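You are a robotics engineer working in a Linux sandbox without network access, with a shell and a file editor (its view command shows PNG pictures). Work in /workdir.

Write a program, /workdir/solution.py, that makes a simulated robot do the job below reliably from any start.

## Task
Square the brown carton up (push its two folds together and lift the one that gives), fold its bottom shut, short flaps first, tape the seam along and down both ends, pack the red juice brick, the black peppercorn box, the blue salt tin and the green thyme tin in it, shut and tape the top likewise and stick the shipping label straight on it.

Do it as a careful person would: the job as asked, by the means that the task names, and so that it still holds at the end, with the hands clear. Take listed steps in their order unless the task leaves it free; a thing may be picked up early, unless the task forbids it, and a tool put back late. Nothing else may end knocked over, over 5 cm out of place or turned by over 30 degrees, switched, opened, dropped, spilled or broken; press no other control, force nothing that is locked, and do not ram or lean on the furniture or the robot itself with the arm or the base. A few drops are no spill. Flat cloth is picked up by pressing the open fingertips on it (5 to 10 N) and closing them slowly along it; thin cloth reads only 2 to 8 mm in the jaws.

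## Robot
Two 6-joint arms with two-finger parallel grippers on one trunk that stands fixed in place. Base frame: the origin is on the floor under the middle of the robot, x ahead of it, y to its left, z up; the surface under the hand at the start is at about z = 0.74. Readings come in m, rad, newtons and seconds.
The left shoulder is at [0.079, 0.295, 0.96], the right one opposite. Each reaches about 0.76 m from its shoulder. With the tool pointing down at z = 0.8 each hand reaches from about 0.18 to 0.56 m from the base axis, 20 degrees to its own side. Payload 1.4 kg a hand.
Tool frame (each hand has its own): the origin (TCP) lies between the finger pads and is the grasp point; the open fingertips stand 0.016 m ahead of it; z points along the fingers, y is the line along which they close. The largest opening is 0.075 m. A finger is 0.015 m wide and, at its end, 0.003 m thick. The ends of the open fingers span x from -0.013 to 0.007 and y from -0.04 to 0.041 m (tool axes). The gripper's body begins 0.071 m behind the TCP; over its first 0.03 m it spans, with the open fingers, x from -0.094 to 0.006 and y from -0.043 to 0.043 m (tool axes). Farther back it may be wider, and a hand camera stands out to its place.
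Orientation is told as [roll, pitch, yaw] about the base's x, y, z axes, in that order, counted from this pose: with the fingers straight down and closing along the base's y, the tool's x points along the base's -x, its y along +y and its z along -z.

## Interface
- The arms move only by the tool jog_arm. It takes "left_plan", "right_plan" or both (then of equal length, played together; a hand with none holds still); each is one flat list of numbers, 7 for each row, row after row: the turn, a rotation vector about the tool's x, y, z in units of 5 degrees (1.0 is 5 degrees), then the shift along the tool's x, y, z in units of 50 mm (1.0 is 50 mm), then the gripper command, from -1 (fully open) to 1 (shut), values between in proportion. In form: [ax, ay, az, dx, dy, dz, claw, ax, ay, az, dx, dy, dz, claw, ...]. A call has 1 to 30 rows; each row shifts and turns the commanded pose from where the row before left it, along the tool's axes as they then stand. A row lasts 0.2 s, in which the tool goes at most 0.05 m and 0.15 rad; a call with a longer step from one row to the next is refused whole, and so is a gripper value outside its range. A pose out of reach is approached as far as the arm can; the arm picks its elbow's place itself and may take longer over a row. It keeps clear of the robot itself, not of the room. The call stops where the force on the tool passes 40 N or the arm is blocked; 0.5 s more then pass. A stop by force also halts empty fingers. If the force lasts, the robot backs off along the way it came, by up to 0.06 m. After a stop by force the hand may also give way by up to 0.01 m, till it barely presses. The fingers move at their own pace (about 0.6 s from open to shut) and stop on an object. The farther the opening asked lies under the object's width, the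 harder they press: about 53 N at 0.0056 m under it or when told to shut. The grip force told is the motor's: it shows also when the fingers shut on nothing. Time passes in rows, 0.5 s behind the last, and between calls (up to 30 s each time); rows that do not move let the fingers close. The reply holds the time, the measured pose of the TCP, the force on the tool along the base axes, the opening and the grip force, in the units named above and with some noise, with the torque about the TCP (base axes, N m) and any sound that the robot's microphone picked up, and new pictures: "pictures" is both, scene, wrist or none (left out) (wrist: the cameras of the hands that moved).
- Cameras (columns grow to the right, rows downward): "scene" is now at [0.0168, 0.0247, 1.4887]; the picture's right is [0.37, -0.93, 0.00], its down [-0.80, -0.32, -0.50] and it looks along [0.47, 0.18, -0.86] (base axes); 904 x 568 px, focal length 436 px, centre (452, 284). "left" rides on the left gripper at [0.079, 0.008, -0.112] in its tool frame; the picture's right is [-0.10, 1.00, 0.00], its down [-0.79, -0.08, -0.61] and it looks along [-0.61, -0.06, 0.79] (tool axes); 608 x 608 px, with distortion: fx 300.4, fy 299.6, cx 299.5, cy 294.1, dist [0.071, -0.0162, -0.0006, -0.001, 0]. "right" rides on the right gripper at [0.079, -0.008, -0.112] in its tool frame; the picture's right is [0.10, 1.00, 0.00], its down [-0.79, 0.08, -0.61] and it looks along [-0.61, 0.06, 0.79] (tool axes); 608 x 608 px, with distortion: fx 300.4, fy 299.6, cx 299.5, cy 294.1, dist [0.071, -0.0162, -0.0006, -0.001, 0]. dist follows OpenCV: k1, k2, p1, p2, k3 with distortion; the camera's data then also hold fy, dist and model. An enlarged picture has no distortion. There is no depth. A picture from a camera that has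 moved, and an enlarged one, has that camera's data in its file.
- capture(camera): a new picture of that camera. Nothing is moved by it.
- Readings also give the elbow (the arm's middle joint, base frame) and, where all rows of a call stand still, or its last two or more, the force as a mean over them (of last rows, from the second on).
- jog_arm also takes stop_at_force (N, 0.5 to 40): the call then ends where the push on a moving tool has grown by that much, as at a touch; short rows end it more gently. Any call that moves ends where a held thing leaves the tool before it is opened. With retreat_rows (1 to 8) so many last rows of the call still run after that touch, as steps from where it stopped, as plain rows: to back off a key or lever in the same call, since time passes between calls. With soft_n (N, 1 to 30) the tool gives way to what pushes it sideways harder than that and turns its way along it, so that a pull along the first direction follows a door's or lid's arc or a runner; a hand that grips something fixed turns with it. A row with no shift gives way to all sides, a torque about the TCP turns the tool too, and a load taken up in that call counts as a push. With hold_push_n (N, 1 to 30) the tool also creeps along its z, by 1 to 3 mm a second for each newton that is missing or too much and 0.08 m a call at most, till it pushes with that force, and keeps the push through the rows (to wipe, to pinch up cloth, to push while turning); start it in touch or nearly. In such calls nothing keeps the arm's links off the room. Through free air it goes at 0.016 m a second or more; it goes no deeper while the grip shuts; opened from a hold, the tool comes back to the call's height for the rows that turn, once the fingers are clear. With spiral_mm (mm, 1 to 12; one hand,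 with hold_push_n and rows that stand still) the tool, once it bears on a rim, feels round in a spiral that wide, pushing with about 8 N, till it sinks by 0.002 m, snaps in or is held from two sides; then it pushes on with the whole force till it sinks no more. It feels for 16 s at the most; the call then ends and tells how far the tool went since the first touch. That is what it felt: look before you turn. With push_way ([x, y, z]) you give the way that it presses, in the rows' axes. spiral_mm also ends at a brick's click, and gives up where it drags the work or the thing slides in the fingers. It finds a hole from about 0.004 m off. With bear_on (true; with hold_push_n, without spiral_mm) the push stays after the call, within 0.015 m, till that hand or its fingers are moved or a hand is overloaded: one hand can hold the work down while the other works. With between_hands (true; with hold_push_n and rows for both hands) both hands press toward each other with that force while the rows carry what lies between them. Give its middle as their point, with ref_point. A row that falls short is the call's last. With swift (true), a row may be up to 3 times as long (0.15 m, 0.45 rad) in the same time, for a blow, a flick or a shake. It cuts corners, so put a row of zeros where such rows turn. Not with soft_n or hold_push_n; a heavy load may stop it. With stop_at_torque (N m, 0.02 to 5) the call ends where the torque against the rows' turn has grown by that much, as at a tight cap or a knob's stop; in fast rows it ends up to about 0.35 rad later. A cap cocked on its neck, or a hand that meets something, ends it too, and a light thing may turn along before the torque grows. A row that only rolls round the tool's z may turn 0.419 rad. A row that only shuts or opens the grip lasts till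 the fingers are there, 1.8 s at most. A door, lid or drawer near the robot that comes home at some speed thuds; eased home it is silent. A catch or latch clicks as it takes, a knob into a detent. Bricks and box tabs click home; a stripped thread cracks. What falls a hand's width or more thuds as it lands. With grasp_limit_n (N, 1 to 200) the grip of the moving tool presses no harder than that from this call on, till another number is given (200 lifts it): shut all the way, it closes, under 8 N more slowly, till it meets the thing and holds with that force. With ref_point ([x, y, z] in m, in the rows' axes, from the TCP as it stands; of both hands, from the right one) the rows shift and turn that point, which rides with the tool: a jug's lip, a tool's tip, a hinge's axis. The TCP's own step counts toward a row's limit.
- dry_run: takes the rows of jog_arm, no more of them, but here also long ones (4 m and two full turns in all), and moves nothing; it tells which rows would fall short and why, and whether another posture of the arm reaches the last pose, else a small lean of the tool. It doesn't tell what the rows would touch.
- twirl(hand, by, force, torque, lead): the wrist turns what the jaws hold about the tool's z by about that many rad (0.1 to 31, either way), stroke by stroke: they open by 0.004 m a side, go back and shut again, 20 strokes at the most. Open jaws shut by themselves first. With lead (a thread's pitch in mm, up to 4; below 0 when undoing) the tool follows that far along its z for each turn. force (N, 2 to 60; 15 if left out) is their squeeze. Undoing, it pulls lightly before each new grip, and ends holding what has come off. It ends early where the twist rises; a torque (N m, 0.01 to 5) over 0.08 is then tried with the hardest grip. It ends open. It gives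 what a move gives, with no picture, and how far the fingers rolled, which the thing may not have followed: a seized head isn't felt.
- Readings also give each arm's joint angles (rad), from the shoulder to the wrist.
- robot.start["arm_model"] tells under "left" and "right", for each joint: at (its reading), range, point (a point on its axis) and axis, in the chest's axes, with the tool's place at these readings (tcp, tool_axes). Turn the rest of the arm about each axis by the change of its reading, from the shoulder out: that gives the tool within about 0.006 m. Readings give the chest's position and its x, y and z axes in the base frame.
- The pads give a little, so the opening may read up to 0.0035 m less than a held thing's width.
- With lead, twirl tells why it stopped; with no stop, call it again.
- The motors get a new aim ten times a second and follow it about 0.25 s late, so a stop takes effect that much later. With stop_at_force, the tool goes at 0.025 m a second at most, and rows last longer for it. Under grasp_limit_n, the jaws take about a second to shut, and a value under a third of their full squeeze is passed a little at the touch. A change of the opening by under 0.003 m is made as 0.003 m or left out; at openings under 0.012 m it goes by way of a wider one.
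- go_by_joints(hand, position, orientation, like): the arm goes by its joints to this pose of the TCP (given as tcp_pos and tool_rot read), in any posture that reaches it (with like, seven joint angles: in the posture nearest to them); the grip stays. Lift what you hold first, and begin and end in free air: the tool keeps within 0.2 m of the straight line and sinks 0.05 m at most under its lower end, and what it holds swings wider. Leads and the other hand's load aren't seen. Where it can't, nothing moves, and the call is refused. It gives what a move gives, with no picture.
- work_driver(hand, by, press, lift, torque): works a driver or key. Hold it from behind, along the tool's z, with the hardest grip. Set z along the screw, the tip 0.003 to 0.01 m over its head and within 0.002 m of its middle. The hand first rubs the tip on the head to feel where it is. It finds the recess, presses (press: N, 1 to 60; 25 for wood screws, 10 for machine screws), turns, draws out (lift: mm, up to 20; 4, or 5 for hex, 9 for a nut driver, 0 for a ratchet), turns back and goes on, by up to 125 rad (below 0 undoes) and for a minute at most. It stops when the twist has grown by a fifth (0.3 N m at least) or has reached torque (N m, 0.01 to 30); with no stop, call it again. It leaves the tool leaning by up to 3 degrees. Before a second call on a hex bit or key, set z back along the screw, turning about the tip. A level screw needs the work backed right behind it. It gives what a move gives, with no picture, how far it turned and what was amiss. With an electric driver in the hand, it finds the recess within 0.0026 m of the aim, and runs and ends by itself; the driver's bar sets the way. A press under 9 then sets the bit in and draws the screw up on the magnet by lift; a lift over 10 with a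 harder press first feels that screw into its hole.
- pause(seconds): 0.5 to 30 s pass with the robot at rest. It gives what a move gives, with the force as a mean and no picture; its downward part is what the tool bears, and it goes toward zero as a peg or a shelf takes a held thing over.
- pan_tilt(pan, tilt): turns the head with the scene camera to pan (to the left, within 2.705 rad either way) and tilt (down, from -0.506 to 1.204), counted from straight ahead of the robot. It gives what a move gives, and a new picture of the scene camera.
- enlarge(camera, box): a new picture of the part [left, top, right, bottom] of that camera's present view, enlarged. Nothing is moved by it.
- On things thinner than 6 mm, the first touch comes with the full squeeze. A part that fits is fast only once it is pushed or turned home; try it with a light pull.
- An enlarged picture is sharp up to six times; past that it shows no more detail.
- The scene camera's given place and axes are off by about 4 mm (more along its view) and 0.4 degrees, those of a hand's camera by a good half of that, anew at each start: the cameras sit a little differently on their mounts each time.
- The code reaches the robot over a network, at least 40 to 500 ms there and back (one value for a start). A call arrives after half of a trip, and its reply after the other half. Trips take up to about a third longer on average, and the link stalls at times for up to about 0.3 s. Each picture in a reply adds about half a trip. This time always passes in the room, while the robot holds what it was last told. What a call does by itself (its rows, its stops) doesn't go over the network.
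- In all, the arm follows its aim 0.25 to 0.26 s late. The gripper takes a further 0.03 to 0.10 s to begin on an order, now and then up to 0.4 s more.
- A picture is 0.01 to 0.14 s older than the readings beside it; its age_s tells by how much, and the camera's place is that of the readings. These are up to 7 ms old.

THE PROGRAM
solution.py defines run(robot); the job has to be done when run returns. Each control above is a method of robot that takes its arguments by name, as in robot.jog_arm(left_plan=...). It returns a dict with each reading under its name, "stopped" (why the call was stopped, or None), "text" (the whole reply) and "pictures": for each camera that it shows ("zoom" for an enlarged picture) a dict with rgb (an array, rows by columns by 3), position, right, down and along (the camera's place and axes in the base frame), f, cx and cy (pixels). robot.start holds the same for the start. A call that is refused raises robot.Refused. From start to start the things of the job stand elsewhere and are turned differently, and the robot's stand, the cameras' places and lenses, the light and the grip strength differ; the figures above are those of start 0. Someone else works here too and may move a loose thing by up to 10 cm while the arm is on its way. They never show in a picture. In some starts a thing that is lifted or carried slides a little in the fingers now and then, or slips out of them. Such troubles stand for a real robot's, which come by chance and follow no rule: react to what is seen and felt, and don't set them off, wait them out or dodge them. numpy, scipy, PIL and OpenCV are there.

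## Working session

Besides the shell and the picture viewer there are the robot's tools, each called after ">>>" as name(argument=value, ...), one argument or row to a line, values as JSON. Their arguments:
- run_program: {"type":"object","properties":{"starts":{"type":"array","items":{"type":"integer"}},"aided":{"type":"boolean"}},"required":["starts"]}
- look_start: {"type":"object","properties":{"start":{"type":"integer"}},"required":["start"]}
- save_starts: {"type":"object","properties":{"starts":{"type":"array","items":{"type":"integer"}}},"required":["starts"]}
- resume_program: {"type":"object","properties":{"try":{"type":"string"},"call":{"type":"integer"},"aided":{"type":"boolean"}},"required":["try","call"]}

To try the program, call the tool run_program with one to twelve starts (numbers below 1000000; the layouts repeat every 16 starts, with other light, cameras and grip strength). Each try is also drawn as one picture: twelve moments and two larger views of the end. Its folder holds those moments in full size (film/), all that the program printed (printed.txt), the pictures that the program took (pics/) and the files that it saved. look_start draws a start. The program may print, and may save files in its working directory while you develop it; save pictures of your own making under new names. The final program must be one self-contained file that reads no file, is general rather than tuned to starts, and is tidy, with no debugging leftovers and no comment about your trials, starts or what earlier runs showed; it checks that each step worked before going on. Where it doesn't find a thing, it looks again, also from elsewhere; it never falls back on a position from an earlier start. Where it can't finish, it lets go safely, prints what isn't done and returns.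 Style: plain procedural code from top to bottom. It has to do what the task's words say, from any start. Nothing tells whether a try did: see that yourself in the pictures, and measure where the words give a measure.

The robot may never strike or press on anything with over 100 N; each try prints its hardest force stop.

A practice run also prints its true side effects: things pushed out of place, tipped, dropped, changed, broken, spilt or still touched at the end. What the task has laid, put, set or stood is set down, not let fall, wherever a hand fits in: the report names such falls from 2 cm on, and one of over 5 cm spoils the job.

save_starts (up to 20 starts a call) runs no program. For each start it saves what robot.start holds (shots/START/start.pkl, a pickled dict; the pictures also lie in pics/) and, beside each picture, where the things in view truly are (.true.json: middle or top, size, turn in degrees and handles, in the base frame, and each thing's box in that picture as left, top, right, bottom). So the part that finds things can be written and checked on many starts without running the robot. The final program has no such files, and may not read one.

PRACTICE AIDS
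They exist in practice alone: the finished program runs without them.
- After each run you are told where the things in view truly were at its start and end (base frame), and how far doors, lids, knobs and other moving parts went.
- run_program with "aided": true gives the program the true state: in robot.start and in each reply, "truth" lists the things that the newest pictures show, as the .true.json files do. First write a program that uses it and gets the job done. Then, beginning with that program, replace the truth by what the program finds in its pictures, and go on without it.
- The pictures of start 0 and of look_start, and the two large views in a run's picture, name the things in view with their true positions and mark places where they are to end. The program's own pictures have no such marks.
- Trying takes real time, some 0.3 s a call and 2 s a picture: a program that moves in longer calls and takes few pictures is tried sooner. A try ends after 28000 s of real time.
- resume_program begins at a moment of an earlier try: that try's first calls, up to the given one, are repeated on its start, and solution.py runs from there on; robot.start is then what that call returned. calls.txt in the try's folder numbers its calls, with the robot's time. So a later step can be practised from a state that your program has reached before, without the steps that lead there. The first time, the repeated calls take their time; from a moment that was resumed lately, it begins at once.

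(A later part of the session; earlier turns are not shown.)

```bash
cd /workdir && cat see1.py && cat job1.py && cat x8.py && cat b.sh l.sh m.sh
```

```text
# ---- seeing
LENGTH, WIDTH, HEIGHT, FLAP, BOARD = 0.21, 0.15, 0.106, 0.0755, 0.0035
CORNERS = np.array(list(itertools.product((-1, 1), repeat=3)), float)
def panels(K, skew=np.pi / 2, flaps=np.zeros((2, 4))):
    """The carton's boards as boxes: 4 walls (front, left, back, right), their bottom flaps, their top flaps."""
    d = V(-np.cos(skew), np.sin(skew), 0) * WIDTH / 2
    ring = [-X * LENGTH / 2 - d, X * LENGTH / 2 - d, X * LENGTH / 2 + d, -X * LENGTH / 2 + d]
    walls, lids = [], [[], []]
    for i in range(4):
        p, q = ring[i], ring[(i + 1) % 4]; u = unit(q - p); out = np.cross(u, Z); mid = (p + q + out * BOARD) / 2; h = HEIGHT / 2 - 0.004 * (i % 2)
        walls.append(box(K @ frame(axes(out, u), mid), norm(q - p), 2 * h, BOARD))
        for end, up in enumerate((-Z, Z)):
            v = np.cos(flaps[end][i]) * up - np.sin(flaps[end][i]) * out
            lids[end].append(box(K @ frame(axes(np.cross(u, v), u), mid + up * h + v * FLAP / 2), norm(q - p) - 0.006, FLAP, BOARD))
    return walls + lids[0] + lids[1]
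def picture(p):
    """A picture freed of distortion, with its camera's frame and matrix."""
    M = np.array([[p['f'], 0, p['cx']], [0, p.get('fy', p['f']), p['cy']], [0, 0, 1]]); rgb = np.asarray(p['rgb'], np.uint8)
    if 'dist' in p: rgb = cv2.undistort(rgb, M, np.array(p['dist'], float))
    R = Rotation.from_matrix(np.column_stack([p['right'], p['down'], p['along']])).as_matrix()
    return {'rgb': rgb.astype(np.float32), 'T': frame(R, p['position']), 'M': M, 'hidden': np.zeros(rgb.shape[:2], np.uint8)}
def pixel(pic, P, T=None):
    p = at(inv(pic['T'] if T is None else T), P) @ pic['M'].T
    return p[..., :2] / np.maximum(p[..., 2:], 1e-3)
def sight(pic, uv):
    uv = np.asarray(uv, float)
    return np.concatenate([uv, np.ones(uv.shape[:-1] + (1,))], -1) @ np.linalg.inv(pic['M']).T @ pic['T'][:3, :3].T
def on_level(pic, uv, z):
    d = sight(pic, uv); o = pic['T'][:3, 3]
    return o + d * ((z - o[2]) / d[..., 2])[..., None]
def sample(image, uv, border=0):
    uv = np.asarray(uv, np.float32); flat = uv.reshape(len(uv), -1, 2)
    return cv2.remap(image, flat[..., 0], flat[..., 1], cv2.INTER_LINEAR, borderValue=border).reshape(uv.shape[:-1] + image.shape[2:])
def paint(pic, boxes):
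    mask = np.zeros(pic['hidden'].shape, np.uint8)
    for T, half in boxes: cv2.fillConvexPoly(mask, cv2.convexHull(np.clip(pixel(pic, at(T, CORNERS * half)) * 8, -1e5, 1e5).astype(np.int32)), 1, shift=3)
    return mask
def brown(pic):
    if 'brown' not in pic:
        c = cv2.GaussianBlur(pic['rgb'], (0, 0), 0.8)
        pic['brown'] = (c[..., 0] - c[..., 2]) / (c.sum(-1) + 30)
    return pic['brown']
def outline(pic, boxes, step=5):
    """Points on the boxes' common outline: whose they are, where on it, and the outward direction in the picture."""
    whose, local, normal, uv = [], [], [], []
    for k, (T, half) in enumerate(boxes):
        c = pixel(pic, at(T, CORNERS * half)); ring = cv2.convexHull(c.astype(np.float32), returnPoints=False)[:, 0]
        for i, j in zip(ring, np.roll(ring, -1)):
            n = min(int(norm(c[j] - c[i]) / step), 150)
            if n < 2: continue
            p = (CORNERS[i] + (CORNERS[j] - CORNERS[i]) * ((np.arange(n) + 0.5) / n)[:, None]) * half
            whose += [k] * n; local.append(p); uv.append(pixel(pic, at(T, p))); normal += [unit((c[j] - c[i])[::-1] * (1, -1))] * n
    whose, local, normal, uv = np.array(whose), np.vstack(local), np.array(normal), np.vstack(uv)
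    mask = paint(pic, boxes).astype(np.float32)
    free = (sample(mask, uv + 2 * normal) + sample(mask, uv + 6 * normal) < 0.3) & (sample(mask, uv - 4 * normal) > 0.5)
    return whose[free], local[free], normal[free], uv[free]
def edges(pic, image, uv, normal, reach):
    """Where, along each normal, the image steps down; and whether it does."""
    w = max(2, reach // 4); t = np.arange(-reach - w, reach + w + 1.0)
    lines = uv[:, None] + t[:, None] * normal[:, None]
    run = np.cumsum(sample(image, lines), 1)
    fall = (2 * run[:, w:-w] - run[:, :-2 * w] - run[:, 2 * w:]) / w
    i = (fall * np.exp(-0.3 * (t[w:-w] / reach) ** 2))[:, 1:-1].argmax(1) + 1; k = np.arange(len(uv))
    a, b, c = fall[k, i - 1], fall[k, i], fall[k, i + 1]
    off = t[w + i] + 0.5 + np.clip(0.5 * (a - c) / np.minimum(a - 2 * b + c, -1e-6), -1, 1)
    return off, b, sample(pic['hidden'].astype(np.float32), lines, 1).max(1) < 0.5
def solve(misfit, x, spread, scale, times=4):
    """Robust least squares with a pull toward zero; spread is each unknown's likely size."""
    for _ in range(times):
        r = misfit(x); J = np.column_stack([misfit(x + 1e-3 * s * e) - r for s, e in zip(spread, np.eye(len(x)))]) / 1e-3
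        w = 1 / (1 + (r / scale) ** 2) ** 2 / scale ** 2
        H = J.T @ (J * w[:, None]) + np.eye(len(x))
        x = x - spread * np.linalg.solve(H, J.T @ (w * r) + x / spread)
    return x, H
def fit_outline(pics, shape, x, spread, reaches=(24, 12, 6, 4), camera=lambda x, pic: pic['T']):
    """Fit the unknowns x so that the outline of the boxes shape(x) lies on the edges of the brown in the pictures."""
    for reach in reaches:
        seen, boxes, count = [], shape(x), 0
        for pic in pics:
            view = dict(pic, T=camera(x, pic)); whose, local, normal, uv = outline(view, boxes)
            if not len(uv): continue
            off, fall, clear = edges(view, brown(pic), uv, normal, reach); ok = clear & (fall > 0.035); count += clear.sum()
            seen.append((pic, whose[ok], local[ok], normal[ok], dot(uv[ok], normal[ok]) + off[ok]))
        def misfit(x):
            T = np.array([b[0] for b in shape(x)])
            return np.concatenate([dot(pixel(pic, (T[k, :3, :3] @ p[..., None])[..., 0] + T[k, :3, 3], camera(x, pic)), n) - goal for pic, k, p, n, goal in seen])
        x, H = solve(misfit, x, spread, reach / 2.5)
    return x, (np.abs(misfit(x)) < 1.5).sum() / max(count, 1), H, misfit(x)
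def flat_frame(x, y, turn, skew=2 * D):
    """The frame of the carton lying on its front wall, from that wall's middle and the heading of its top."""
    R = np.column_stack([level(turn + np.pi / 2), Z, level(turn)])
    return frame(R, V(x, y, TABLE + BOARD) + R @ V(-np.cos(skew), np.sin(skew), 0) * WIDTH / 2)
def hide(pic, P, r):
    """Mark what these balls hide."""
    p = at(inv(pic['T']), P); ring = np.stack([np.cos(np.arange(12) * 30 * D), np.sin(np.arange(12) * 30 * D)], -1)
    for c, radius in zip(p, r):
        if c[2] < 0.3 * norm(c) or norm(c) < 1.05 * radius: continue
        rim = (c + ring @ axes(c, Y)[:, :2].T * radius / np.sqrt(1 - radius ** 2 / dot(c, c))) @ pic['M'].T
        if rim[:, 2].min() > 0.002: cv2.fillConvexPoly(pic['hidden'], (rim[:, :2] / rim[:, 2:]).astype(np.int32), 1)
ARM_SPREAD = np.r_[V(1, 1, 1, 2.5, 2.5, 2.5) * D, [0.07] * 6, [0.6 * D] * 3, [0.006] * 3, [0.25 * D] * 3, [0.002] * 3]
def camera_frame(p): return frame(Rotation.from_matrix(np.column_stack([p['right'], p['down'], p['along']])).as_matrix(), p['position'])
def view(camera, p):
    """A picture with its camera's corrected place, and what the robot itself hides in it."""
    pic = picture(p); pic['told'] = pic['T']
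    if camera == 'scene': pic['T'] = pic['T'] @ nudge(S['head'])
    else:
        pic['q'], pic['mount'] = joints(camera), inv(reading(camera)) @ pic['T']
        pic['T'] = pose(camera) @ pic['mount'] @ nudge(S['fix'][camera][18:])
        pic['hidden'][max(0, int(p['cy'] + 0.42 * p['f'])):] = 1
    for hand in HANDS:
        P, r = balls(hand, joints(hand), opening(hand)); n = 24 if hand == camera else None
        hide(pic, P[:n], r[:n] + (0.003 if hand == camera else 0.008))
    for T, half in S['things']['plate']: pic['hidden'] |= paint(pic, [(shifted(T, 0.05 * T[:3, 0] * 2), half * V(0.38, 1, 1))]) if camera == 'scene' else 0
    pic['hidden'][:5] = pic['hidden'][-5:] = pic['hidden'][:, :5] = pic['hidden'][:, -5:] = 1
    return pic
def look(camera): return view(camera, call('capture', camera=camera)['pictures'][camera])
def calibrate(hand, boxes, middle, count=14):
    """Learn where the arm truly stands, from pictures of the flat carton that its camera takes in many postures."""
    mount = S['mount'][hand]
    Q = S['rng'].uniform(LOW + V(0.9, 0.9, 0.6, 0.1, 0.15, 0.1), HIGH - V(0.9, 0.6, 0.3, 0.1, 0.15, 0.1), (200000, 6))
    T = fk(hand, Q) @ mount; v = middle - T[:, :3, 3]; d = norm(v); v = unit(v)
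    Q = Q[(d > 0.27) & (d < 0.42) & (dot(v, T[:, :3, 2]) > np.cos(22 * D)) & (v[:, 2] < -0.6) & (dot(v, T[:, :3, 1]) < 0.1)]
    Q = Q[gap(hand, Q) > 0.06]; stops, pics = [Q[0]], []
    while len(stops) < count: stops.append(Q[np.min([norm((Q - q) * V(2, 2, 2, 1, 1, 0.7)) for q in stops], 0).argmax()])
    while stops:
        travel(hand, stops.pop(np.argmin([norm(q - S['aim'][hand]) for q in stops])), 0.075, room=0.05); pics.append(look(hand))
    camera = lambda x, pic: links(hand, pic['q'], x)[0] @ mount @ nudge(x[18:])
    S['fix'][hand], share = fit_outline(pics, lambda x: boxes, np.zeros(24), ARM_SPREAD, (40, 24, 12, 6, 4), camera)[:2]
    P('calibrated', hand, share, np.round(S['fix'][hand][:6] / D, 1), np.round(S['fix'][hand][12:18], 3))
def park(hand): travel(hand, PARK + V(0.3 if hand == 'left' else -0.3, 0, 0, 0, 0, 0))
GUN_BALLS = np.array([(0.0345 + 0.027 * np.cos(a), 0.0075 + 0.027 * np.sin(a), 0, 0.035) for a in np.arange(6) * 60 * D] + [(0.1415, -0.0505, z, 0.013) for z in (-0.018, 0, 0.018)]
                     + [(0.128, -0.028, z, 0.007) for z in (-0.02, 0, 0.02)] + [(0.1, -0.025, -0.022, 0.012)] + [(x, -0.017, 0, 0.018) for x in (-0.14, -0.11, -0.08, -0.05)])
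ROLLER = V(0.1415, -0.0505, 0)
def carry(hand, T, b): S['held'][hand] = None if b is None else np.column_stack([at(T, b[:, :3]), b[:, 3]])
def prepare(robot):
    begin(robot); truth(); st = restore()
    S['top'] = box(place(0.68, 0.06, 0), 0.7, 0.95, 0)
    if st: return st
    S['head'] = np.zeros(6); S['mount'] = {h: inv(reading(h)) @ camera_frame(robot.start['pictures'][h]) for h in HANDS}
    for h in HANDS: park(h)
    call('pan_tilt', pan=0, tilt=1.0); true_things()
    c = TR['brown carton']; K = flat_frame(*c['centre'][:2], (c['yaw'] + 90) * D); F = true_frame('shipping label'); f = at(F, 0, 0.026, -0.038)
    S['things']['label feeder'] = [box(frame(F[:3, :3], f), 0.12, 0.118, 0.075)]
    S['things']['walls'] = [box(frame(np.eye(3), (0.5, f[1] + 0.235 + 0.15, 1)), 3, 0.3, 2), box(frame(np.eye(3), (f[0] + 0.126 + 0.15, f[1] - 0.3, 0.87)), 0.3, 0.36, 0.28)]
    for h in HANDS: calibrate(h, panels(K, 2 * D), K[:3, 3]); park(h)
    true_things(); mark('calibrated')
    return 'calibrated'
# ---- the carton
def carton_boxes(): return panels(S['K'], S['skew'], S['flaps'])
def set_carton(K, skew, flaps):
    S.update(K=K, skew=skew, flaps=np.array(flaps, float)); S['things']['carton'] = carton_boxes()
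def resting(K, skew, flaps):
    """The carton's frame, moved up or down till its lowest corner is on the table."""
    return shifted(K, (TABLE - min(at(T, CORNERS * half)[:, 2].min() for T, half in panels(K, skew, flaps))) * Z)
def sheet():
    """The frame of the lying carton's front wall: x toward the top flaps, y toward the left fold."""
    K = S['K']; p = at(K, V(np.cos(S['skew']), -np.sin(S['skew']), 0) * WIDTH / 2)
    return frame(rz(heading(K[:3, 2])), V(p[0], p[1], TABLE))
def scene(point, half=None):
    """A picture from the head, turned to the point; with half, enlarged to that many metres round it."""
    pic = look('scene')
    if half is None: return pic
    u = pixel(pic, point); r = half * pic['M'][0, 0] / norm(point - pic['T'][:3, 3]); h, w = pic['hidden'].shape; r = V(r * w / h, r)
    u = np.clip(u, r, V(w, h) - r)
    return view('scene', call('enlarge', camera='scene', box=[int(a) for a in np.r_[u - r, u + r]])['pictures']['zoom'])
def measure(skew=3 * D, flaps=8 * D, place=0.02, turn=10 * D):
    """Look at the carton where it rests, and fit its place, skew and flaps, each within about that much of what is expected."""
    K, was = S['K'], S['flaps']; pics = [scene(K[:3, 3], 0.2)]
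    lying = abs(K[2, 1]) > 0.7
    def state(x):
        a, f = S['skew'] + x[3], was + x[4:].reshape(2, 4); T = frame(rz(x[2]) @ K[:3, :3], K[:3, 3] + V(x[0], x[1], 0))
        if lying: T[2, 3] = TABLE + BOARD + np.sin(a) * WIDTH / 2
        return T, a, f
    spread = np.r_[place, place, turn, skew, np.broadcast_to(flaps, (2, 4)).ravel()]
    fits = [fit_outline(pics, lambda x: panels(*state(x)), V(0, 0, 0, s * skew, *[0] * 8), spread, (48, 32, 16, 8, 5)) for s in (0, -1, 1)]
    x, share = max(fits, key=lambda f: f[1])[:2]
    set_carton(*state(x))
    report('measured %.2f' % share, pics[0])  # dev
    return share
def notch(angle, dip, toward, camera, x=0.0, width=0.025):
    """The pose in which the open fingertips straddle the lying carton's right fold when its walls stand at this angle."""
    dip = max(dip * D, 0.4 * angle); T = tool(90 - dip / D, toward, camera, 0 * Z); a = max(angle, dip)
    fold = V(x, -LENGTH / 2 - WIDTH * np.cos(angle) - BOARD * np.sin(angle), BOARD + WIDTH * np.sin(angle) - BOARD * np.cos(angle))
    deep = min(width * np.cos(dip) / np.sin(a), (fold[2] + 0.002) / np.sin(dip))
    return shifted(T, fold + deep * V(0, np.cos(a), -np.sin(a)) + np.sign(T[2, 1]) * T[:3, 1] * width / 2)
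def lying(C, skew): return flat_frame(*C[:2, 3], heading(C[:3, 0]), skew)
def bend_walls(angle):
    """Push the two folds together till the walls stand at this angle."""
    C = sheet(); A = C[:3, :3]; skew = S['skew']; turn = 100 * D; angles = np.linspace(min(skew, 90 * D), turn, int(max(turn - skew, 0) / (15 * D)) + 2); rest = 0.7 * (angle - 15 * D)
    lean = lambda a: max(3, a / D - 62); y = LENGTH / 2; up = lambda a: np.interp(a / D, (20, 60), (0, 0.014))
    stops = ways(lambda t, x, c=-90: [tool(lean(skew), t, c, x, y + 0.015 + (z - 0.003) * np.tan(lean(skew) * D), z) for z in (0.06, 0.003)] + [tool(lean(a), t, c, x, y + 0.005 - up(a) * np.cos(a), 0.003 + up(a) * np.sin(a)) for a in angles]
                 + [tool(lean(turn), t, c, x, y + 0.1, 0.12)], (-90, -75, -105, -60, -120), (0, -0.015, -0.03))
    folds = ways(lambda *way: [shifted(notch(skew, *way), V(0, -0.045, 0.04))] + [notch(a, *way) for a in [*angles, *np.linspace(turn + 6 * D, angle, 4), angle - 16 * D, angle - 32 * D, rest]],
                 (42, 48, 54, 60), (90, 80, 100, 70, 110), (90, -90))
    def plan(shift):
        G = shifted(C, A @ shift); slid = [between(C, G, s) for s in (np.cos(angles[0]) - np.cos(angles)) / (np.cos(angles[0]) - np.cos(turn))]
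        yield G, min([clearance(panels(lying(T, a), a)) for T, a in [*zip(slid[2::2], angles[2::2]), (G, angle)]] + [inside(at(G, CORNERS * V(0.06, 0.105, 0)))]) / 0.015
        yield pick('left', np.array([C, C] + slid + [G]), stops, 0.015, width=0, touch=['table'], skip=['carton', 'arm'])
        yield pick('right', np.array([C] + slid + [G] * 7), folds, 0.015, width=0.025, touch=['table'], skip=['carton', 'arm'])
    shifts = [V(x, y, 0) for x in (0, -0.03, -0.06, 0.03) for y in np.arange(-0.13, 0.02, 0.026)]
    shift, rating = search(lambda s: (r for _, r in plan(s)), shifts, norm(np.array(shifts)))
    G, (above, down, *stop, away), (near, *arc) = [p for p, _ in plan(shift)]; P('shift', shift)
    travel('left', above, 0); go('left', shifted(down, -0.004 * Z), speed=0.05); go('left', stop[0], speed=0.03)
    travel('right', near, 0.025); go('right', shifted(arc[0], -0.03 * A[:, 1]), arc[0], speed=0.06)
    loc(C, 'set')  # dev
    for k, (L, R, a) in enumerate(zip(stop, arc, angles)):
        across = L[:3, 3] - R[:3, 3]; F = (min(11, 24 * norm(across) / np.sin(a)) if k else 4) * unit(across)
        play({'left': bear('left', L, -F * V(1, 1, 0) - Z * (a < 35 * D)), 'right': bear('right', R, F)}, 0.08)
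        loc(G, round(a / D))  # dev
    arc = arc[len(stop):]
    play({'left': bear('left', stop[-1], -2 * A[:, 1]), 'right': bear('right', arc[0], A @ V(0, 2.5, -11))}, 0.08)
    loc(G, 'down')  # dev
    go('left', shifted(stop[-1], A @ V(0, 0.02, 0.02)), away)
    loc(G, 'left off')  # dev
    for T, f in zip(arc[1:], (9, 8, 7, 4, 2, 0)):
        push('right', T, A @ V(0, 0.22, -1) * f)
        loc(G, np.round(at(inv(G), T[:3, 3]), 3))  # dev
    go('right', shifted(arc[-1], A @ V(0, -0.06, 0.05)))
    set_carton(lying(G, rest), rest, S['flaps'])
def clasp(side, tilt, way, camera):
    """A pose in the carton's frame with the fingertips on the middle of a short wall; they slant by tilt toward a heading in that wall."""
    z = V(-side * np.cos(tilt * D), *np.sin(tilt * D) * level(way * D)[:2])
    return frame(axes(z, camera * side * X), side * X * (LENGTH / 2 + BOARD + 0.003))
def roll_over(turn, force=6):
    """Take the carton between the hands by its short walls, turn it by a quarter about its long axis, and set it down."""
    K = S['K']; shape = S['skew'], S['flaps']; axis = K[:3, 0] * np.sign(K[1, 0]); n = 6
    grips = {s: ways(lambda tilt, way, c: [shifted(clasp(s, tilt, way, c), s * X * d) for d in [0.04] + [0] * (n + 3) + [0.04]], (35, 42, 28), range(0, 360, 10), (1, -1)) for s in (1, -1)}
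    def plan(goal):
        R = rz(goal[2]) @ expm(axis * turn) @ K[:3, :3]; G = resting(frame(R, V(*goal[:2], 1)), *shape)
        path = [K] + [shifted(resting(between(K, G, t), *shape), 0.025 * Z) for t in np.linspace(0, 1, n + 1)] + [G]
        yield path, min([clearance(panels(T, *shape)) for T in path[1::2] + [G]] + [inside(at(G, CORNERS * V(0.1, 0.07, 0.05)))]) / 0.02
        for hand, s in zip(HANDS, np.sign(K[1, 0]) * V(1, -1)): yield pick(hand, np.array([K] + path + [G]), (grips[s][0], grips[s][1] * 0.2, grips[s][2]), width=0.06, skip=['carton', 'arm'])
    goals = [V(x, y, a * D) for x in np.arange(0.3, 0.52, 0.03) for y in np.arange(-0.09, 0.1, 0.03) for a in {0, -round(wrap(heading(axis) - np.pi / 2) / D)}]
    goal, rating = search(lambda g: (r for _, r in plan(g)), goals, np.array([norm(g[:2] - (0.4, 0)) + 0.002 * abs(wrap(heading(axis) + g[2] - np.pi / 2)) / D for g in goals]))
    path, L, R = [p for p, _ in plan(goal)]; P('goal', goal)
    def move(steps, force, speed):
        inward = [unit(R[k][:3, 3] - L[k][:3, 3]) * force for k in steps]
        play({'left': bear('left', L[steps], inward), 'right': bear('right', R[steps], -np.array(inward))}, speed)
        loc(np.eye(4), steps)  # dev
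    travel('left', L[0], 0.06); travel('right', R[0], 0.06); move([0], 0, 0.1); move([1], 1, 0.05); move([1], force, 0.05)
    for k in range(2, n + 3): move([k], force, 0.08)
    move([n + 3], force, 0.04); move([n + 3], 1, 0.05); move([n + 4], 0, 0.06)
    set_carton(path[-1], *shape)
def run(robot):
    st=prepare(robot)
    if st=='opened':
        bend_walls(143*D);park('left');park('right');measure(8*D)
        mark('squared');st='squared'
    if st=='squared':
        roll_over(90*D);park('left');park('right');measure();mark('standing')
# b.sh xfile [run mark]
python mk.py lib2.py see1.py gun0.py job1.py dev.py "$@"
R=$(ls -d runs/* | tail -1); echo $R; grep -v '^#[0-9]* t=[0-9.]* .*o=0.0[0-9]* *$' $R/log.txt | tail -${1:-80}; tail -3 $R/printed.txt
# m.sh cols width pattern [tail n]: montage of last run's pictures
R=$(ls -d runs/* | tail -1); F=$(ls $R/pics/*.png | grep -v '/000_' | grep -E "$3" | tail -${4:-12}); [ -n "$F" ] && python mont.py v/a.png $1 $2 $F
```

```bash
cd /workdir && cat job1_old.py
```

```text
# ---- the carton
def carton_boxes(): return panels(S['K'], S['skew'], S['flaps'])
def set_carton(K, skew, flaps):
    S.update(K=K, skew=skew, flaps=np.array(flaps, float)); S['things']['carton'] = carton_boxes()
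def resting(K, skew, flaps):
    """The carton's frame, moved up or down till its lowest corner is on the table."""
    return shifted(K, (TABLE - min(at(T, CORNERS * half)[:, 2].min() for T, half in panels(K, skew, flaps))) * Z)
def sheet():
    """The frame of the lying carton's front wall: x toward the top flaps, y toward the left fold."""
    K = S['K']; p = at(K, V(np.cos(S['skew']), -np.sin(S['skew']), 0) * WIDTH / 2)
    return frame(rz(heading(K[:3, 2])), V(p[0], p[1], TABLE))
def scene(point, half=None):
    """A picture from the head, turned to the point; with half, enlarged to that many metres round it."""
    pic = look('scene')
    if half is None: return pic
    u = pixel(pic, point); r = half * pic['M'][0, 0] / norm(point - pic['T'][:3, 3]); h, w = pic['hidden'].shape; r = V(r * w / h, r)
    u = np.clip(u, r, V(w, h) - r)
    return view('scene', call('enlarge', camera='scene', box=[int(a) for a in np.r_[u - r, u + r]])['pictures']['zoom'])
def measure(skew=3 * D, flaps=8 * D, place=0.02, turn=10 * D):
    """Look at the carton where it rests, and fit its place, skew and flaps, each within about that much of what is expected."""
    K, was = S['K'], S['flaps']; pics = [scene(K[:3, 3], 0.2)]
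    lying = abs(K[2, 1]) > 0.7
    def state(x):
        a, f = S['skew'] + x[3], was + x[4:].reshape(2, 4); T = frame(rz(x[2]) @ K[:3, :3], K[:3, 3] + V(x[0], x[1], 0))
        if lying: T[2, 3] = TABLE + BOARD + np.sin(a) * WIDTH / 2
        return T, a, f
    spread = np.r_[place, place, turn, skew, np.broadcast_to(flaps, (2, 4)).ravel()]
    fits = [fit_outline(pics, lambda x: panels(*state(x)), V(0, 0, 0, s * skew, *[0] * 8), spread, (48, 32, 16, 8, 5)) for s in (0, -1, 1)]
    x, share = max(fits, key=lambda f: f[1])[:2]
    set_carton(*state(x))
    report('measured %.2f' % share, pics[0])  # dev
    return share
def slide_flat(goal):
    """Drag the flat carton under the open fingertips till its front wall has this frame."""
    C = sheet(); turn = wrap(heading(goal[:3, 0]) - heading(C[:3, 0]))
    def grip(hand_turn, y, z): return frame(aim_axes(0, 0, hand_turn * D), V(0, y, z))
    mk = lambda c, y: [T @ grip(c, y, z) for T, z in ((C, 0.05), (C, 0.01), (between(C, goal, 0.5), 0.01), (goal, 0.01), (goal, 0.05))]
    up, down, *way, off = mk(*choose('right', mk, range(0, 360, 30), (-0.075, -0.11, -0.14), width=0.07, touch=['table', 'carton'], cost=lambda c, y: -y * 0.01))
    travel('right', up, 0.07); go('right', shifted(down, -0.008 * Z)); push('right', down, -7 * Z)
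    push('right', [between(down, way[-1], t) for t in np.linspace(0, 1, 9)[1:]], -7 * Z + 3 * unit(way[-1][:3, 3] - down[:3, 3] + 1e-6))
    push('right', way[-1], -3 * Z); go('right', off)
    set_carton(goal @ inv(C) @ S['K'], S['skew'], S['flaps'])
def notch(C, angle, dip, toward, camera, x=0.0, width=0.025):
    """The pose in which the open fingertips straddle the lying carton's right fold when its walls stand at this angle."""
    dip = max(dip * D, 0.4 * angle); yaw = heading(C[:3, 0]); R = aim_axes(np.pi / 2 - dip, yaw + toward * D, yaw + (toward + camera) * D); a = max(angle, dip)
    fold = V(x, -LENGTH / 2 - WIDTH * np.cos(angle) - BOARD * np.sin(angle), BOARD + WIDTH * np.sin(angle) - BOARD * np.cos(angle))
    deep = min(width * np.cos(dip) / np.sin(a), (fold[2] + 0.002) / np.sin(dip))
    return frame(R, at(C, fold + deep * V(0, np.cos(a), -np.sin(a))) + np.sign(R[2, 1]) * R[:, 1] * width / 2)
def open_carton():
    """Raise the back flap, pin the front flap under it, and lift the right fold."""
    C = sheet(); A = C[:3, :3]; yaw = heading(A[:, 0]); spot = lambda R, *p: frame(R, at(C, *p))
    mk = lambda l, t: [spot(aim_axes(l * D, yaw + t * D, yaw + (t + 90) * D), *p) for p in ((-0.155, -0.13, 0.04), (-0.155, -0.13, 0), (-0.1, -0.13, 0.06), (-0.06, -0.07, 0.004))]
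    RL = mk(*choose('left', mk, (48, 44), (0, -10, -20), width=0, touch=['table'], skip=['arm', 'carton'], cost=lambda l, t: -(l + t / 2) * 1e-4))[0][:3, :3]
    mk = lambda l, t, c: [spot(aim_axes(l * D, yaw + t * D, yaw + (t + c) * D), -0.012, -0.165, z) for z in (0.05, 0.011)]
    up, down = mk(*choose('right', mk, (15, 30), range(60, 121, 30), range(0, 360, 30), width=0, touch=['table', 'carton'], force=-14 * Z - 3 * A[:, 0], other=bear('left', [spot(RL, -0.09, -0.13, 0.065), spot(RL, -0.06, -0.07, 0.01)], 6 * A[:, 0]), cost=lambda l, t, c: l * 1e-4, enough=0.025))
    travel('right', up, 0); go('right', shifted(down, -0.008 * Z)); push('right', down, -12 * Z)
    travel('left', spot(RL, -0.145, -0.13, 0.04), 0)
    go('left', spot(RL, -0.145, -0.13, -0.004), speed=0.05); loc(C, 'table')
    go('left', spot(RL, -0.135, -0.13, -0.001), spot(RL, -0.118, -0.13, -0.001), speed=0.025); anchor = tip('right')
    play({'left': bear('left', frame(RL, tip('left')), 4 * A[:, 0]), 'right': bear('right', down, -14 * Z - 3 * A[:, 0])}, 0.06); e = at(inv(C), tip('left')) - (tip('right') - anchor) @ A
    loc(C, 'edge')  # dev
    moved = lambda: (tip('right') - anchor) * V(1, 1, 0)
    for a in V(10, 20, 30, 42, 55) * D:
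        servo('left', shifted(spot(RL, e[0] + FLAP * (1 - np.cos(a)) + 0.003, -0.13, e[2] + FLAP * np.sin(a) + 0.003), moved()), limit=9)
        loc(C, 'flap')  # dev
    for p in ((-0.098, -0.1, 0.036), (-0.08, -0.07, 0.016), (-0.064, -0.07, 0.003)): servo('left', shifted(spot(RL, *p), moved()), limit=7)
    pin = frame(RL, tip('left')); push('left', pin, -8 * Z); push('left', pin, -16 * Z); C = shifted(C, moved()); go('right', shifted(pose('right'), 0.05 * Z))
    loc(C, 'pinned')  # dev
    low = -np.sign(RL[2, 1]) * Y
    def wedge(w): push('left', shifted(pin, -RL @ low * w / 2), -16 * Z, point=low * w / 2, widths={'left': w})
    for w in (0.02, 0.04, 0.06): wedge(w)
    loc(C, 'wedged')  # dev
    def mk(d, t, c):
        arc = [notch(C, a * D, d, t, c, -0.02) for a in (10, 20, 30, 40, 50)]
        return [shifted(arc[0], A @ V(0, -0.03, 0.06)), shifted(arc[0], A @ V(0, -0.03, 0.003))] + arc
    up, down, *arc = mk(*choose('right', mk, (42, 48, 54, 60), range(70, 111, 10), (90, -90), width=0.025, touch=['table'], skip=['carton'], cost=lambda d, t, c: (abs(t - 90) + d) * 1e-4, enough=0.015))
    travel('right', up, 0.025); go('right', down, arc[0], speed=0.05)
    loc(C, 'under')  # dev
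    for T in arc[1:]:
        push('right', T, A @ V(0, 5, 4))
        loc(C, 'lift')  # dev
    wedge(0)
    go('right', arc[-2], arc[-3], shifted(arc[-3], A @ V(0, -0.045, 0)), shifted(arc[-3], A @ V(0, -0.06, 0.05)))
    push('left', pin, 0 * Z); go('left', up_from(pin))
    flaps = np.zeros((2, 4)); flaps[0, 2] = -30 * D
    set_carton(flat_frame(*at(C, 0.012, 0.005, 0)[:2], yaw, 20 * D), 20 * D, flaps)
def up_from(T): return shifted(T, 0.015 * Z - 0.09 * T[:3, 2] * V(1, 1, 0.6))
def bend_walls(angle, shift):
    """Push the two folds together till the walls stand at this angle; the left fold moves to the right by shift meanwhile."""
    C = sheet(); A = C[:3, :3]; yaw = heading(A[:, 0]); skew = S['skew']
    angles = np.linspace(skew, 110 * D, 7); slid = [shifted(C, -A[:, 1] * shift * s) for s in (np.cos(skew) - np.cos(angles)) / (np.cos(skew) - np.cos(110 * D))]
    def mk(l, t, c):
        R = aim_axes(l * D, yaw + t * D, yaw + (t + c) * D)
        return [frame(R, at(C, 0, LENGTH / 2 + 0.015, z)) for z in (0.06, 0.003)] + [frame(R, at(G, 0, LENGTH / 2 + 0.003, 0.003)) for G in slid]
    up, down, *stop = mk(*choose('left', mk, (48, 44), range(-105, -59, 15), (90, -90), width=0, touch=['table'], skip=['carton', 'arm'], cost=lambda l, t, c: (abs(t + 90) - l) * 1e-4, enough=0.015))
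    mk = lambda *way: [shifted(notch(C, skew, *way), A @ V(0, -0.045, 0.04))] + [notch(G, a, *way) for G, a in zip(slid + slid[-1:], [*angles, angle])]
    way = choose('right', mk, (42, 48, 54), range(70, 111, 10), (90, -90), width=0.025, touch=['table'], skip=['carton', 'arm'], cost=lambda d, t, c: (abs(t - 90) + d) * 1e-4, enough=0.015); near, *arc, last = mk(*way)
    travel('left', up, 0); go('left', shifted(down, -0.006 * Z)); push('left', stop[0], -3 * Z)
    travel('right', near, 0.025); go('right', shifted(arc[0], -0.03 * A[:, 1]), arc[0])
    loc(C, 'set')  # dev
    for L, R, a in zip(stop, arc, angles):
        F = (4 if a == skew else min(11, 6.3 * norm(L[:3, 3] - R[:3, 3]) / np.sin(a) / 0.25)) * unit(L[:3, 3] - R[:3, 3])
        play({'left': bear('left', L, -F * V(1, 1, 0) - 3 * Z), 'right': bear('right', R, F)}, 0.08)
        loc(C, round(a / D))  # dev
    G = slid[-1]; F = A @ V(0, 3, -11)
    play({'left': bear('left', stop[-1], -3 * A[:, 1] - 2 * Z), 'right': bear('right', notch(G, 115 * D, *way), F)}, 0.08)
    loc(C, 'down')  # dev
    go('left', shifted(stop[-1], A @ V(0, 0.02, 0.02)), shifted(stop[-1], A @ V(0, 0.11, 0.11)))
    loc(C, 'left off')  # dev
    for a in np.linspace(115 * D, angle, 4)[1:]:
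        push('right', notch(G, a, *way), A @ V(0, 2, -9))
        loc(C, (round(a / D), np.round(notch(G, a, *way)[2, 3] - TABLE, 3)))  # dev
    rest = 0.7 * (angle - 15 * D)
    for a, f in ((angle - 15 * D, 6), (angle - 30 * D, 3), (rest, 0)):
        push('right', notch(G, a, *way), A @ V(0, 0.2, -1) * f)
        loc(C, 'back')  # dev
    go('right', shifted(notch(G, rest, *way), A @ V(0, -0.06, 0.05)))
    set_carton(flat_frame(*G[:2, 3], yaw, rest), rest, S['flaps'])
```

```bash
cd /workdir && cat dev.py gun0.py mock.py mk.py && cat runs/035_start6/log.txt | head -60
```

```text
def loc(C,tag):
    show(tag);P('      ',*['%s %s %s'%(h[0],np.round(at(inv(C),tip(h)),3),np.round(C[:3,:3].T@felt(h),1)) for h in HANDS])
def report(tag,pic=None):
    T,h=S['things']['carton'][0]
    P('  ==',tag,'front wall',np.round(T[:3,3],3),'K',np.round(S['K'][:3,3],3),'long axis %.1f skew %.1f'%(heading(S['K'][:3,0])/D,S['skew']/D),np.round(S['flaps']/D).astype(int).tolist());show()
    if pic is not None:
        im=np.ascontiguousarray(pic['rgb'].astype(np.uint8)[:,:,::-1]);im[pic['hidden']>0,0]=140
        for u in outline(pic,carton_boxes())[3]: cv2.circle(im,tuple(int(a) for a in u),1,(255,255,0),-1)
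        cv2.imwrite('fit_%03d.png'%S['n'],im)
def grip_frame(flip,g,xg=-0.05):
    z=V(np.sin(g),0,-np.cos(g));return frame(axes(z,X if flip else -X),V(xg,-0.017,0)+z*0.018)
def gun_at(r,psi,beta):
    t=level(psi);x=-np.sin(beta)*t-np.cos(beta)*Z;y=-np.cos(beta)*t+np.sin(beta)*Z;R=np.column_stack([x,y,np.cross(x,y)])
    return frame(R,r-R@ROLLER)
def gun(tag):
    g=truth().get('red tape gun');G=pose('right')@inv(S['grip']);E=inv(G)
    P('   gun',tag,'off',(np.round(at(E,g['centre'])*1e3),g['yaw'],g['tilt']) if g else None,'| model',round(heading(G[:3,0])/D),round(np.arccos(G[2,2])/D),'beta',round(np.arcsin(G[2,1])/D),'roller',np.round(at(G,ROLLER),3),'F',np.round(felt('right',at(inv(S['grip']),ROLLER)),1),'o',opening('right'))
def take(G,grip):
    T=G@grip;S['grip']=grip;S['things'].pop('red tape gun',0)
    travel('right',shifted(T,0.07*Z),0.06);go('right',T);servo('right',T);jaws('right',0);carry('right',inv(grip),GUN_BALLS);gun('taken')
    go('right',shifted(T,0.08*Z));gun('lifted')
def put(G):
    T=G@S['grip'];travel('right',shifted(T,0.08*Z),speed=0.15);go('right',shifted(T,0.01*Z));servo('right',shifted(T,0.002*Z));gun('down');jaws('right',0.06);carry('right',None,None);gun('let go');go('right',shifted(pose('right'),0.08*Z))
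import sys,pickle,json,numpy as np,os,copy
src=open('solution.py').read();G={'__name__':'sol'};exec(src,G)
from scipy.spatial.transform import Rotation as Rot
s=int(sys.argv[1])
class Mock:
    class Refused(Exception): pass
    def __init__(self):
        self.start=pickle.load(open(f'shots/{s}/start.pkl','rb'));T={}
        f=f'runs/007_start{s}/truth.pkl'
        if os.path.exists(f):
            for l in pickle.load(open(f,'rb')):
                for t in (l if isinstance(l,list) else l['truth']): T[t['name']]=t
        for c in ['scene','left','right']:
            for t in json.load(open(f'shots/{s}/pics/000_{c}.true.json'))['things']: T[t['name']]=t
        l=T['shipping label'];a=np.radians(l['yaw']+90);T.setdefault('red tape gun',dict(name='red tape gun',centre=list(G['rz'](a)@[-0.096,-0.581,-0.046]+l['centre']),yaw=l['yaw']+100,tilt=0,size=[.3,.12,.058]))
        self.start['truth']=list(T.values());self.start['stopped']=None;self.start['text']=''
        for p in self.start['pictures'].values():
            for k in ('position','right','down','along'): p[k]=np.array(p[k])
        self.r=dict(self.start);self.worst=1
    def jog_arm(self,**kw):
        r=dict(self.r)
        for h in ('left','right'):
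            if h+'_plan' in kw:
                rows=np.reshape(kw[h+'_plan'],(-1,7));p=np.array(r[h+'_tcp_pos']);R=Rot.from_euler('xyz',r[h+'_tool_rot']).as_matrix()@G['DOWN']
                assert np.linalg.norm(rows[:,:3],axis=1).max()*5*np.pi/180<=0.15 and np.linalg.norm(rows[:,3:6],axis=1).max()<=1,rows
                for w in rows: p=p+R@w[3:6]*0.05;R=R@G['expm'](w[:3]*5*np.pi/180)
                r[h+'_tcp_pos']=p;r[h+'_tool_rot']=Rot.from_matrix(R@G['DOWN']).as_euler('xyz');r[h+'_opening']=(1-rows[-1,6])*0.0375
        r['t']+=0.2*len(rows)+0.7;self.r=r;return r
    def __getattr__(self,n):
        def f(**kw):
            r=dict(self.r);r['pictures']=dict(self.start['pictures'],zoom=self.start['pictures']['scene']);return r
        return f
G['fit_outline']=lambda pics,shape,x,*a,**k:(x,1,None,None)
G['run'](Mock())
import sys,pickle,base64,zlib,glob
files=[a for a in sys.argv[1:] if a.endswith('.py')];rest=[a for a in sys.argv[1:] if not a.endswith('.py')]
src=''.join(open(f).read() for f in files)
if rest:
    d=glob.glob('runs/'+rest[0]+'*')[0];m=pickle.load(open(d+'/marks.pkl','rb'))[rest[1]]
    src+='\nSTATE=%r\n'%((rest[1],base64.b64encode(zlib.compress(m))),);print(d,'call',pickle.loads(m)[0]['n'])
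open('solution.py','w').write(src)
  search 0.62 price 0.14
  chose left [-105, -0.03] 0.0093 {'reach': ((0.09), 9, [-0.0, 0.9, 1.0, 1.4, -0.6, 0.3])}
  chose right [48, 90, 90] 0.015 {}
shift [-0.06 -0.13  0.  ]
#107 t=166.8 l p=[0.5042 0.2415 0.8046] F=[ 0.2 -0.3 -1.5] o=0.0000
#108 t=169.0 l p=[0.5083 0.2371 0.7475] F=[-0.1 -0.3 -2.7] o=0.0000
#109 t=170.1 l p=[0.5065 0.2284 0.7472] F=[-0.4 -0.4 -1.2] o=0.0000
#110 t=173.0 r p=[ 0.518  -0.1605  0.814 ] F=[ 0.1  1.3 -0.5] o=0.0252
#111 t=175.1 r p=[ 0.525  -0.1124  0.7817] F=[-0.6  1.3 -1.6] o=0.0252
   T set ([0.529, 0.118, 0.742], -92.0, 0) bbf:-41 lw:16 rw:16
       l [-0.028  0.113  0.007] [-0.3 -0.4 -1.2] r [ 0.004 -0.227  0.042] [-0.6  1.2 -1.6]
#112 t=176.3 l p=[0.5061 0.2185 0.7475] F=[ 0.  -2.8 -2.2] o=0.0000 | r p=[ 0.5219 -0.1077  0.7806] F=[-0.2  4.1 -1.4] o=0.0252
   T 16 ([0.529, 0.121, 0.742], -93.0, 0) bbf:-41 lw:16 rw:16
       l [0.032 0.233 0.008] [ 0.1 -2.8 -2.2] r [ 0.061 -0.092  0.041] [-0.4  4.1 -1.4]
#113 t=178.3 l p=[0.5053 0.1884 0.7543] F=[ 0.1 -7.2 -3.4] o=0.0000 | r p=[ 0.5097 -0.0913  0.8014] F=[-1.   4.8  1. ] o=0.0252
   T 30 ([0.524, 0.13, 0.759], -94.0, 10) bbf:-41
       l [0.032 0.203 0.014] [ 0.4 -7.2 -3.4] r [ 0.048 -0.076  0.061] [-1.2  4.8  1. ]
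#114 t=179.4 l p=[0.5014 0.17   0.7608] F=[ 0.4 -6.8 -3.4] o=0.0000 | r p=[ 0.5023 -0.0909  0.8232] F=[-0.8  4.2  1. ] o=0.0252
   T 44 ([0.52, 0.123, 0.767], -94.0, 14) bbf:-41
       l [0.029 0.184 0.021] [ 0.7 -6.8 -3.4] r [ 0.041 -0.076  0.083] [-0.9  4.2  1. ]
#115 t=180.6 l p=[0.4923 0.1557 0.7657] F=[-0.3 -5.5 -3.2] o=0.0000 | r p=[ 0.4937 -0.0942  0.8472] F=[-0.5  3.3  0.6] o=0.0252
   T 58 ([0.511, 0.11, 0.775], -94.0, 19) bbf:-41
       l [0.021 0.17  0.026] [-0.  -5.5 -3.2] r [ 0.032 -0.08   0.107] [-0.6  3.2  0.6]
#116 t=181.7 l p=[0.4828 0.145  0.7682] F=[-0.8 -6.7 -3.6] o=0.0000 | r p=[ 0.4849 -0.097   0.8611] F=[-0.2  3.3  0.4] o=0.0252
   T 72 ([0.502, 0.1, 0.78], -94.0, 22) bbf:-41
       l [0.012 0.159 0.028] [-0.6 -6.8 -3.6] r [ 0.024 -0.083  0.121] [-0.3  3.2  0.4]
#117 t=183.0 l p=[0.4727 0.1341 0.7707] F=[-1.4 -8.9 -4.9] o=0.0000 | r p=[ 0.4718 -0.1007  0.8694] F=[ 0.1  4.7 -0.7] o=0.0252
   T 86 ([0.492, 0.091, 0.783], -95.0, 23) bbf:-41
       l [0.002 0.147 0.031] [-1.1 -9.  -4.9] r [ 0.011 -0.087  0.129] [-0.1  4.7 -0.7]
#118 t=184.3 l p=[0.4666 0.1263 0.7729] F=[ -2.6 -13.5  -7.1] o=0.0000 | r p=[ 0.462  -0.1034  0.8704] F=[ 0.3  6.8 -2.5] o=0.0259
   T 100 ([0.486, 0.086, 0.784], -96.0, 24) bbf:-41
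       l [-0.004  0.139  0.033] [ -2.  -13.6  -7.1] r [ 0.001 -0.09   0.13 ] [ 0.   6.8 -2.5]
#119 t=186.2 l p=[0.4661 0.1267 0.7713] F=[ -3.1 -10.9  -6.9] o=0.0000 | r p=[ 0.4603 -0.1061  0.8608] F=[  0.6   7.5 -11.4] o=0.0278
   T down ([0.486, 0.085, 0.782], -96.0, 23) bbf:-41
       l [-0.004  0.14   0.031] [ -2.7 -11.   -6.9] r [-0.001 -0.093  0.121] [  0.3   7.6 -11.4]
#120 t=188.5 l p=[0.4383 0.1931 0.8488] F=[1.3 1.2 3.6] o=0.0000
   T left off ([0.474, 0.114, 0.783], -94.0, 22) bbf:-41
       l [-0.035  0.205  0.109] [1.3 1.3 3.6] r [-0.005 -0.069  0.121] [-0.2  1.3 -6.4]
#121 t=189.8 r p=[ 0.4543 -0.0538  0.8512] F=[ 0.4 -0.  -5.5] o=0.0270
   T [ 0.    -0.037  0.129] ([0.47, 0.144, 0.779], -94.0, 21) bbf:-41
       l [-0.035  0.205  0.109] [1.1 1.3 3.6] r [-0.009 -0.041  0.111] [ 0.4 -0.  -5.5]
#122 t=191.1 r p=[ 0.4561 -0.0233  0.8479] F=[ 0.6 -1.4 -7.8] o=0.0270
   T [ 0.    -0.013  0.112] ([0.47, 0.176, 0.778], -93.0, 20) bbf:-41
       l [-0.035  0.205  0.109] [1.1 1.2 3.5] r [-0.008 -0.011  0.108] [ 0.7 -1.4 -7.8]
#123 t=192.5 r p=[0.4599 0.0047 0.8436] F=[  1.1  -2.1 -10.7] o=0.0278
   T [0.    0.005 0.09 ] ([0.471, 0.206, 0.777], -92.0, 20) bbf:-41
       l [-0.035  0.205  0.109] [1.1 1.2 3.4] r [-0.006  0.018  0.104] [  1.2  -2.  -10.7]
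#124 t=194.0 r p=[ 0.4592 -0.0223  0.8492] F=[ 0.5 -4.6 -1.2] o=0.0266
   T [ 0.    -0.02   0.118] ([0.47, 0.18, 0.778], -93.0, 20) bbf:-41
       l [-0.034  0.205  0.11 ] [1.  1.2 3.4] r [-0.005 -0.009  0.109] [ 0.7 -4.5 -1.2]
#125 t=196.1 r p=[ 0.4612 -0.0587  0.8642] F=[ 0.2 -3.7  1.6] o=0.0248 stopped in row 4 (right hand): the held thing left the tool; the commanded pose is now the measured one
!! stopped in row 4 (right hand): the held thing left the tool; the commanded pose is now the measured one
   ft [-0.7, -0.6, -0.6] [-1.6, 0.1, 0.1]
#126 t=197.1 r p=[ 0.4607 -0.0612  0.8647] F=[ 0.  -2.9  1.2] o=0.0248
   T [ 0.    -0.052  0.136] ([0.475, 0.137, 0.781], -94.0, 22) bbf:-41 lw:3 rw:3
       l [-0.035  0.205  0.109] [0.1 0.  0. ] r [-0.002 -0.048  0.125] [ 0.1 -2.9  1.2]
#127 t=198.8 r p=[ 0.4589 -0.1121  0.8755] F=[ 0.2 -1.9  2.6] o=0.0244
   T [ 0.    -0.1    0.145] ([0.473, 0.081, 0.783], -94.0, 23) bbf:-41 lw:6 rw:6
       l [-0.035  0.205  0.109] [ 0.1 -0.1 -0. ] r [-0.002 -0.099  0.136] [ 0.3 -1.9  2.6]
#128 t=200.5 r p=[ 0.4571 -0.1733  0.9225] F=[ 0.  -2.   3.6] o=0.0241
```

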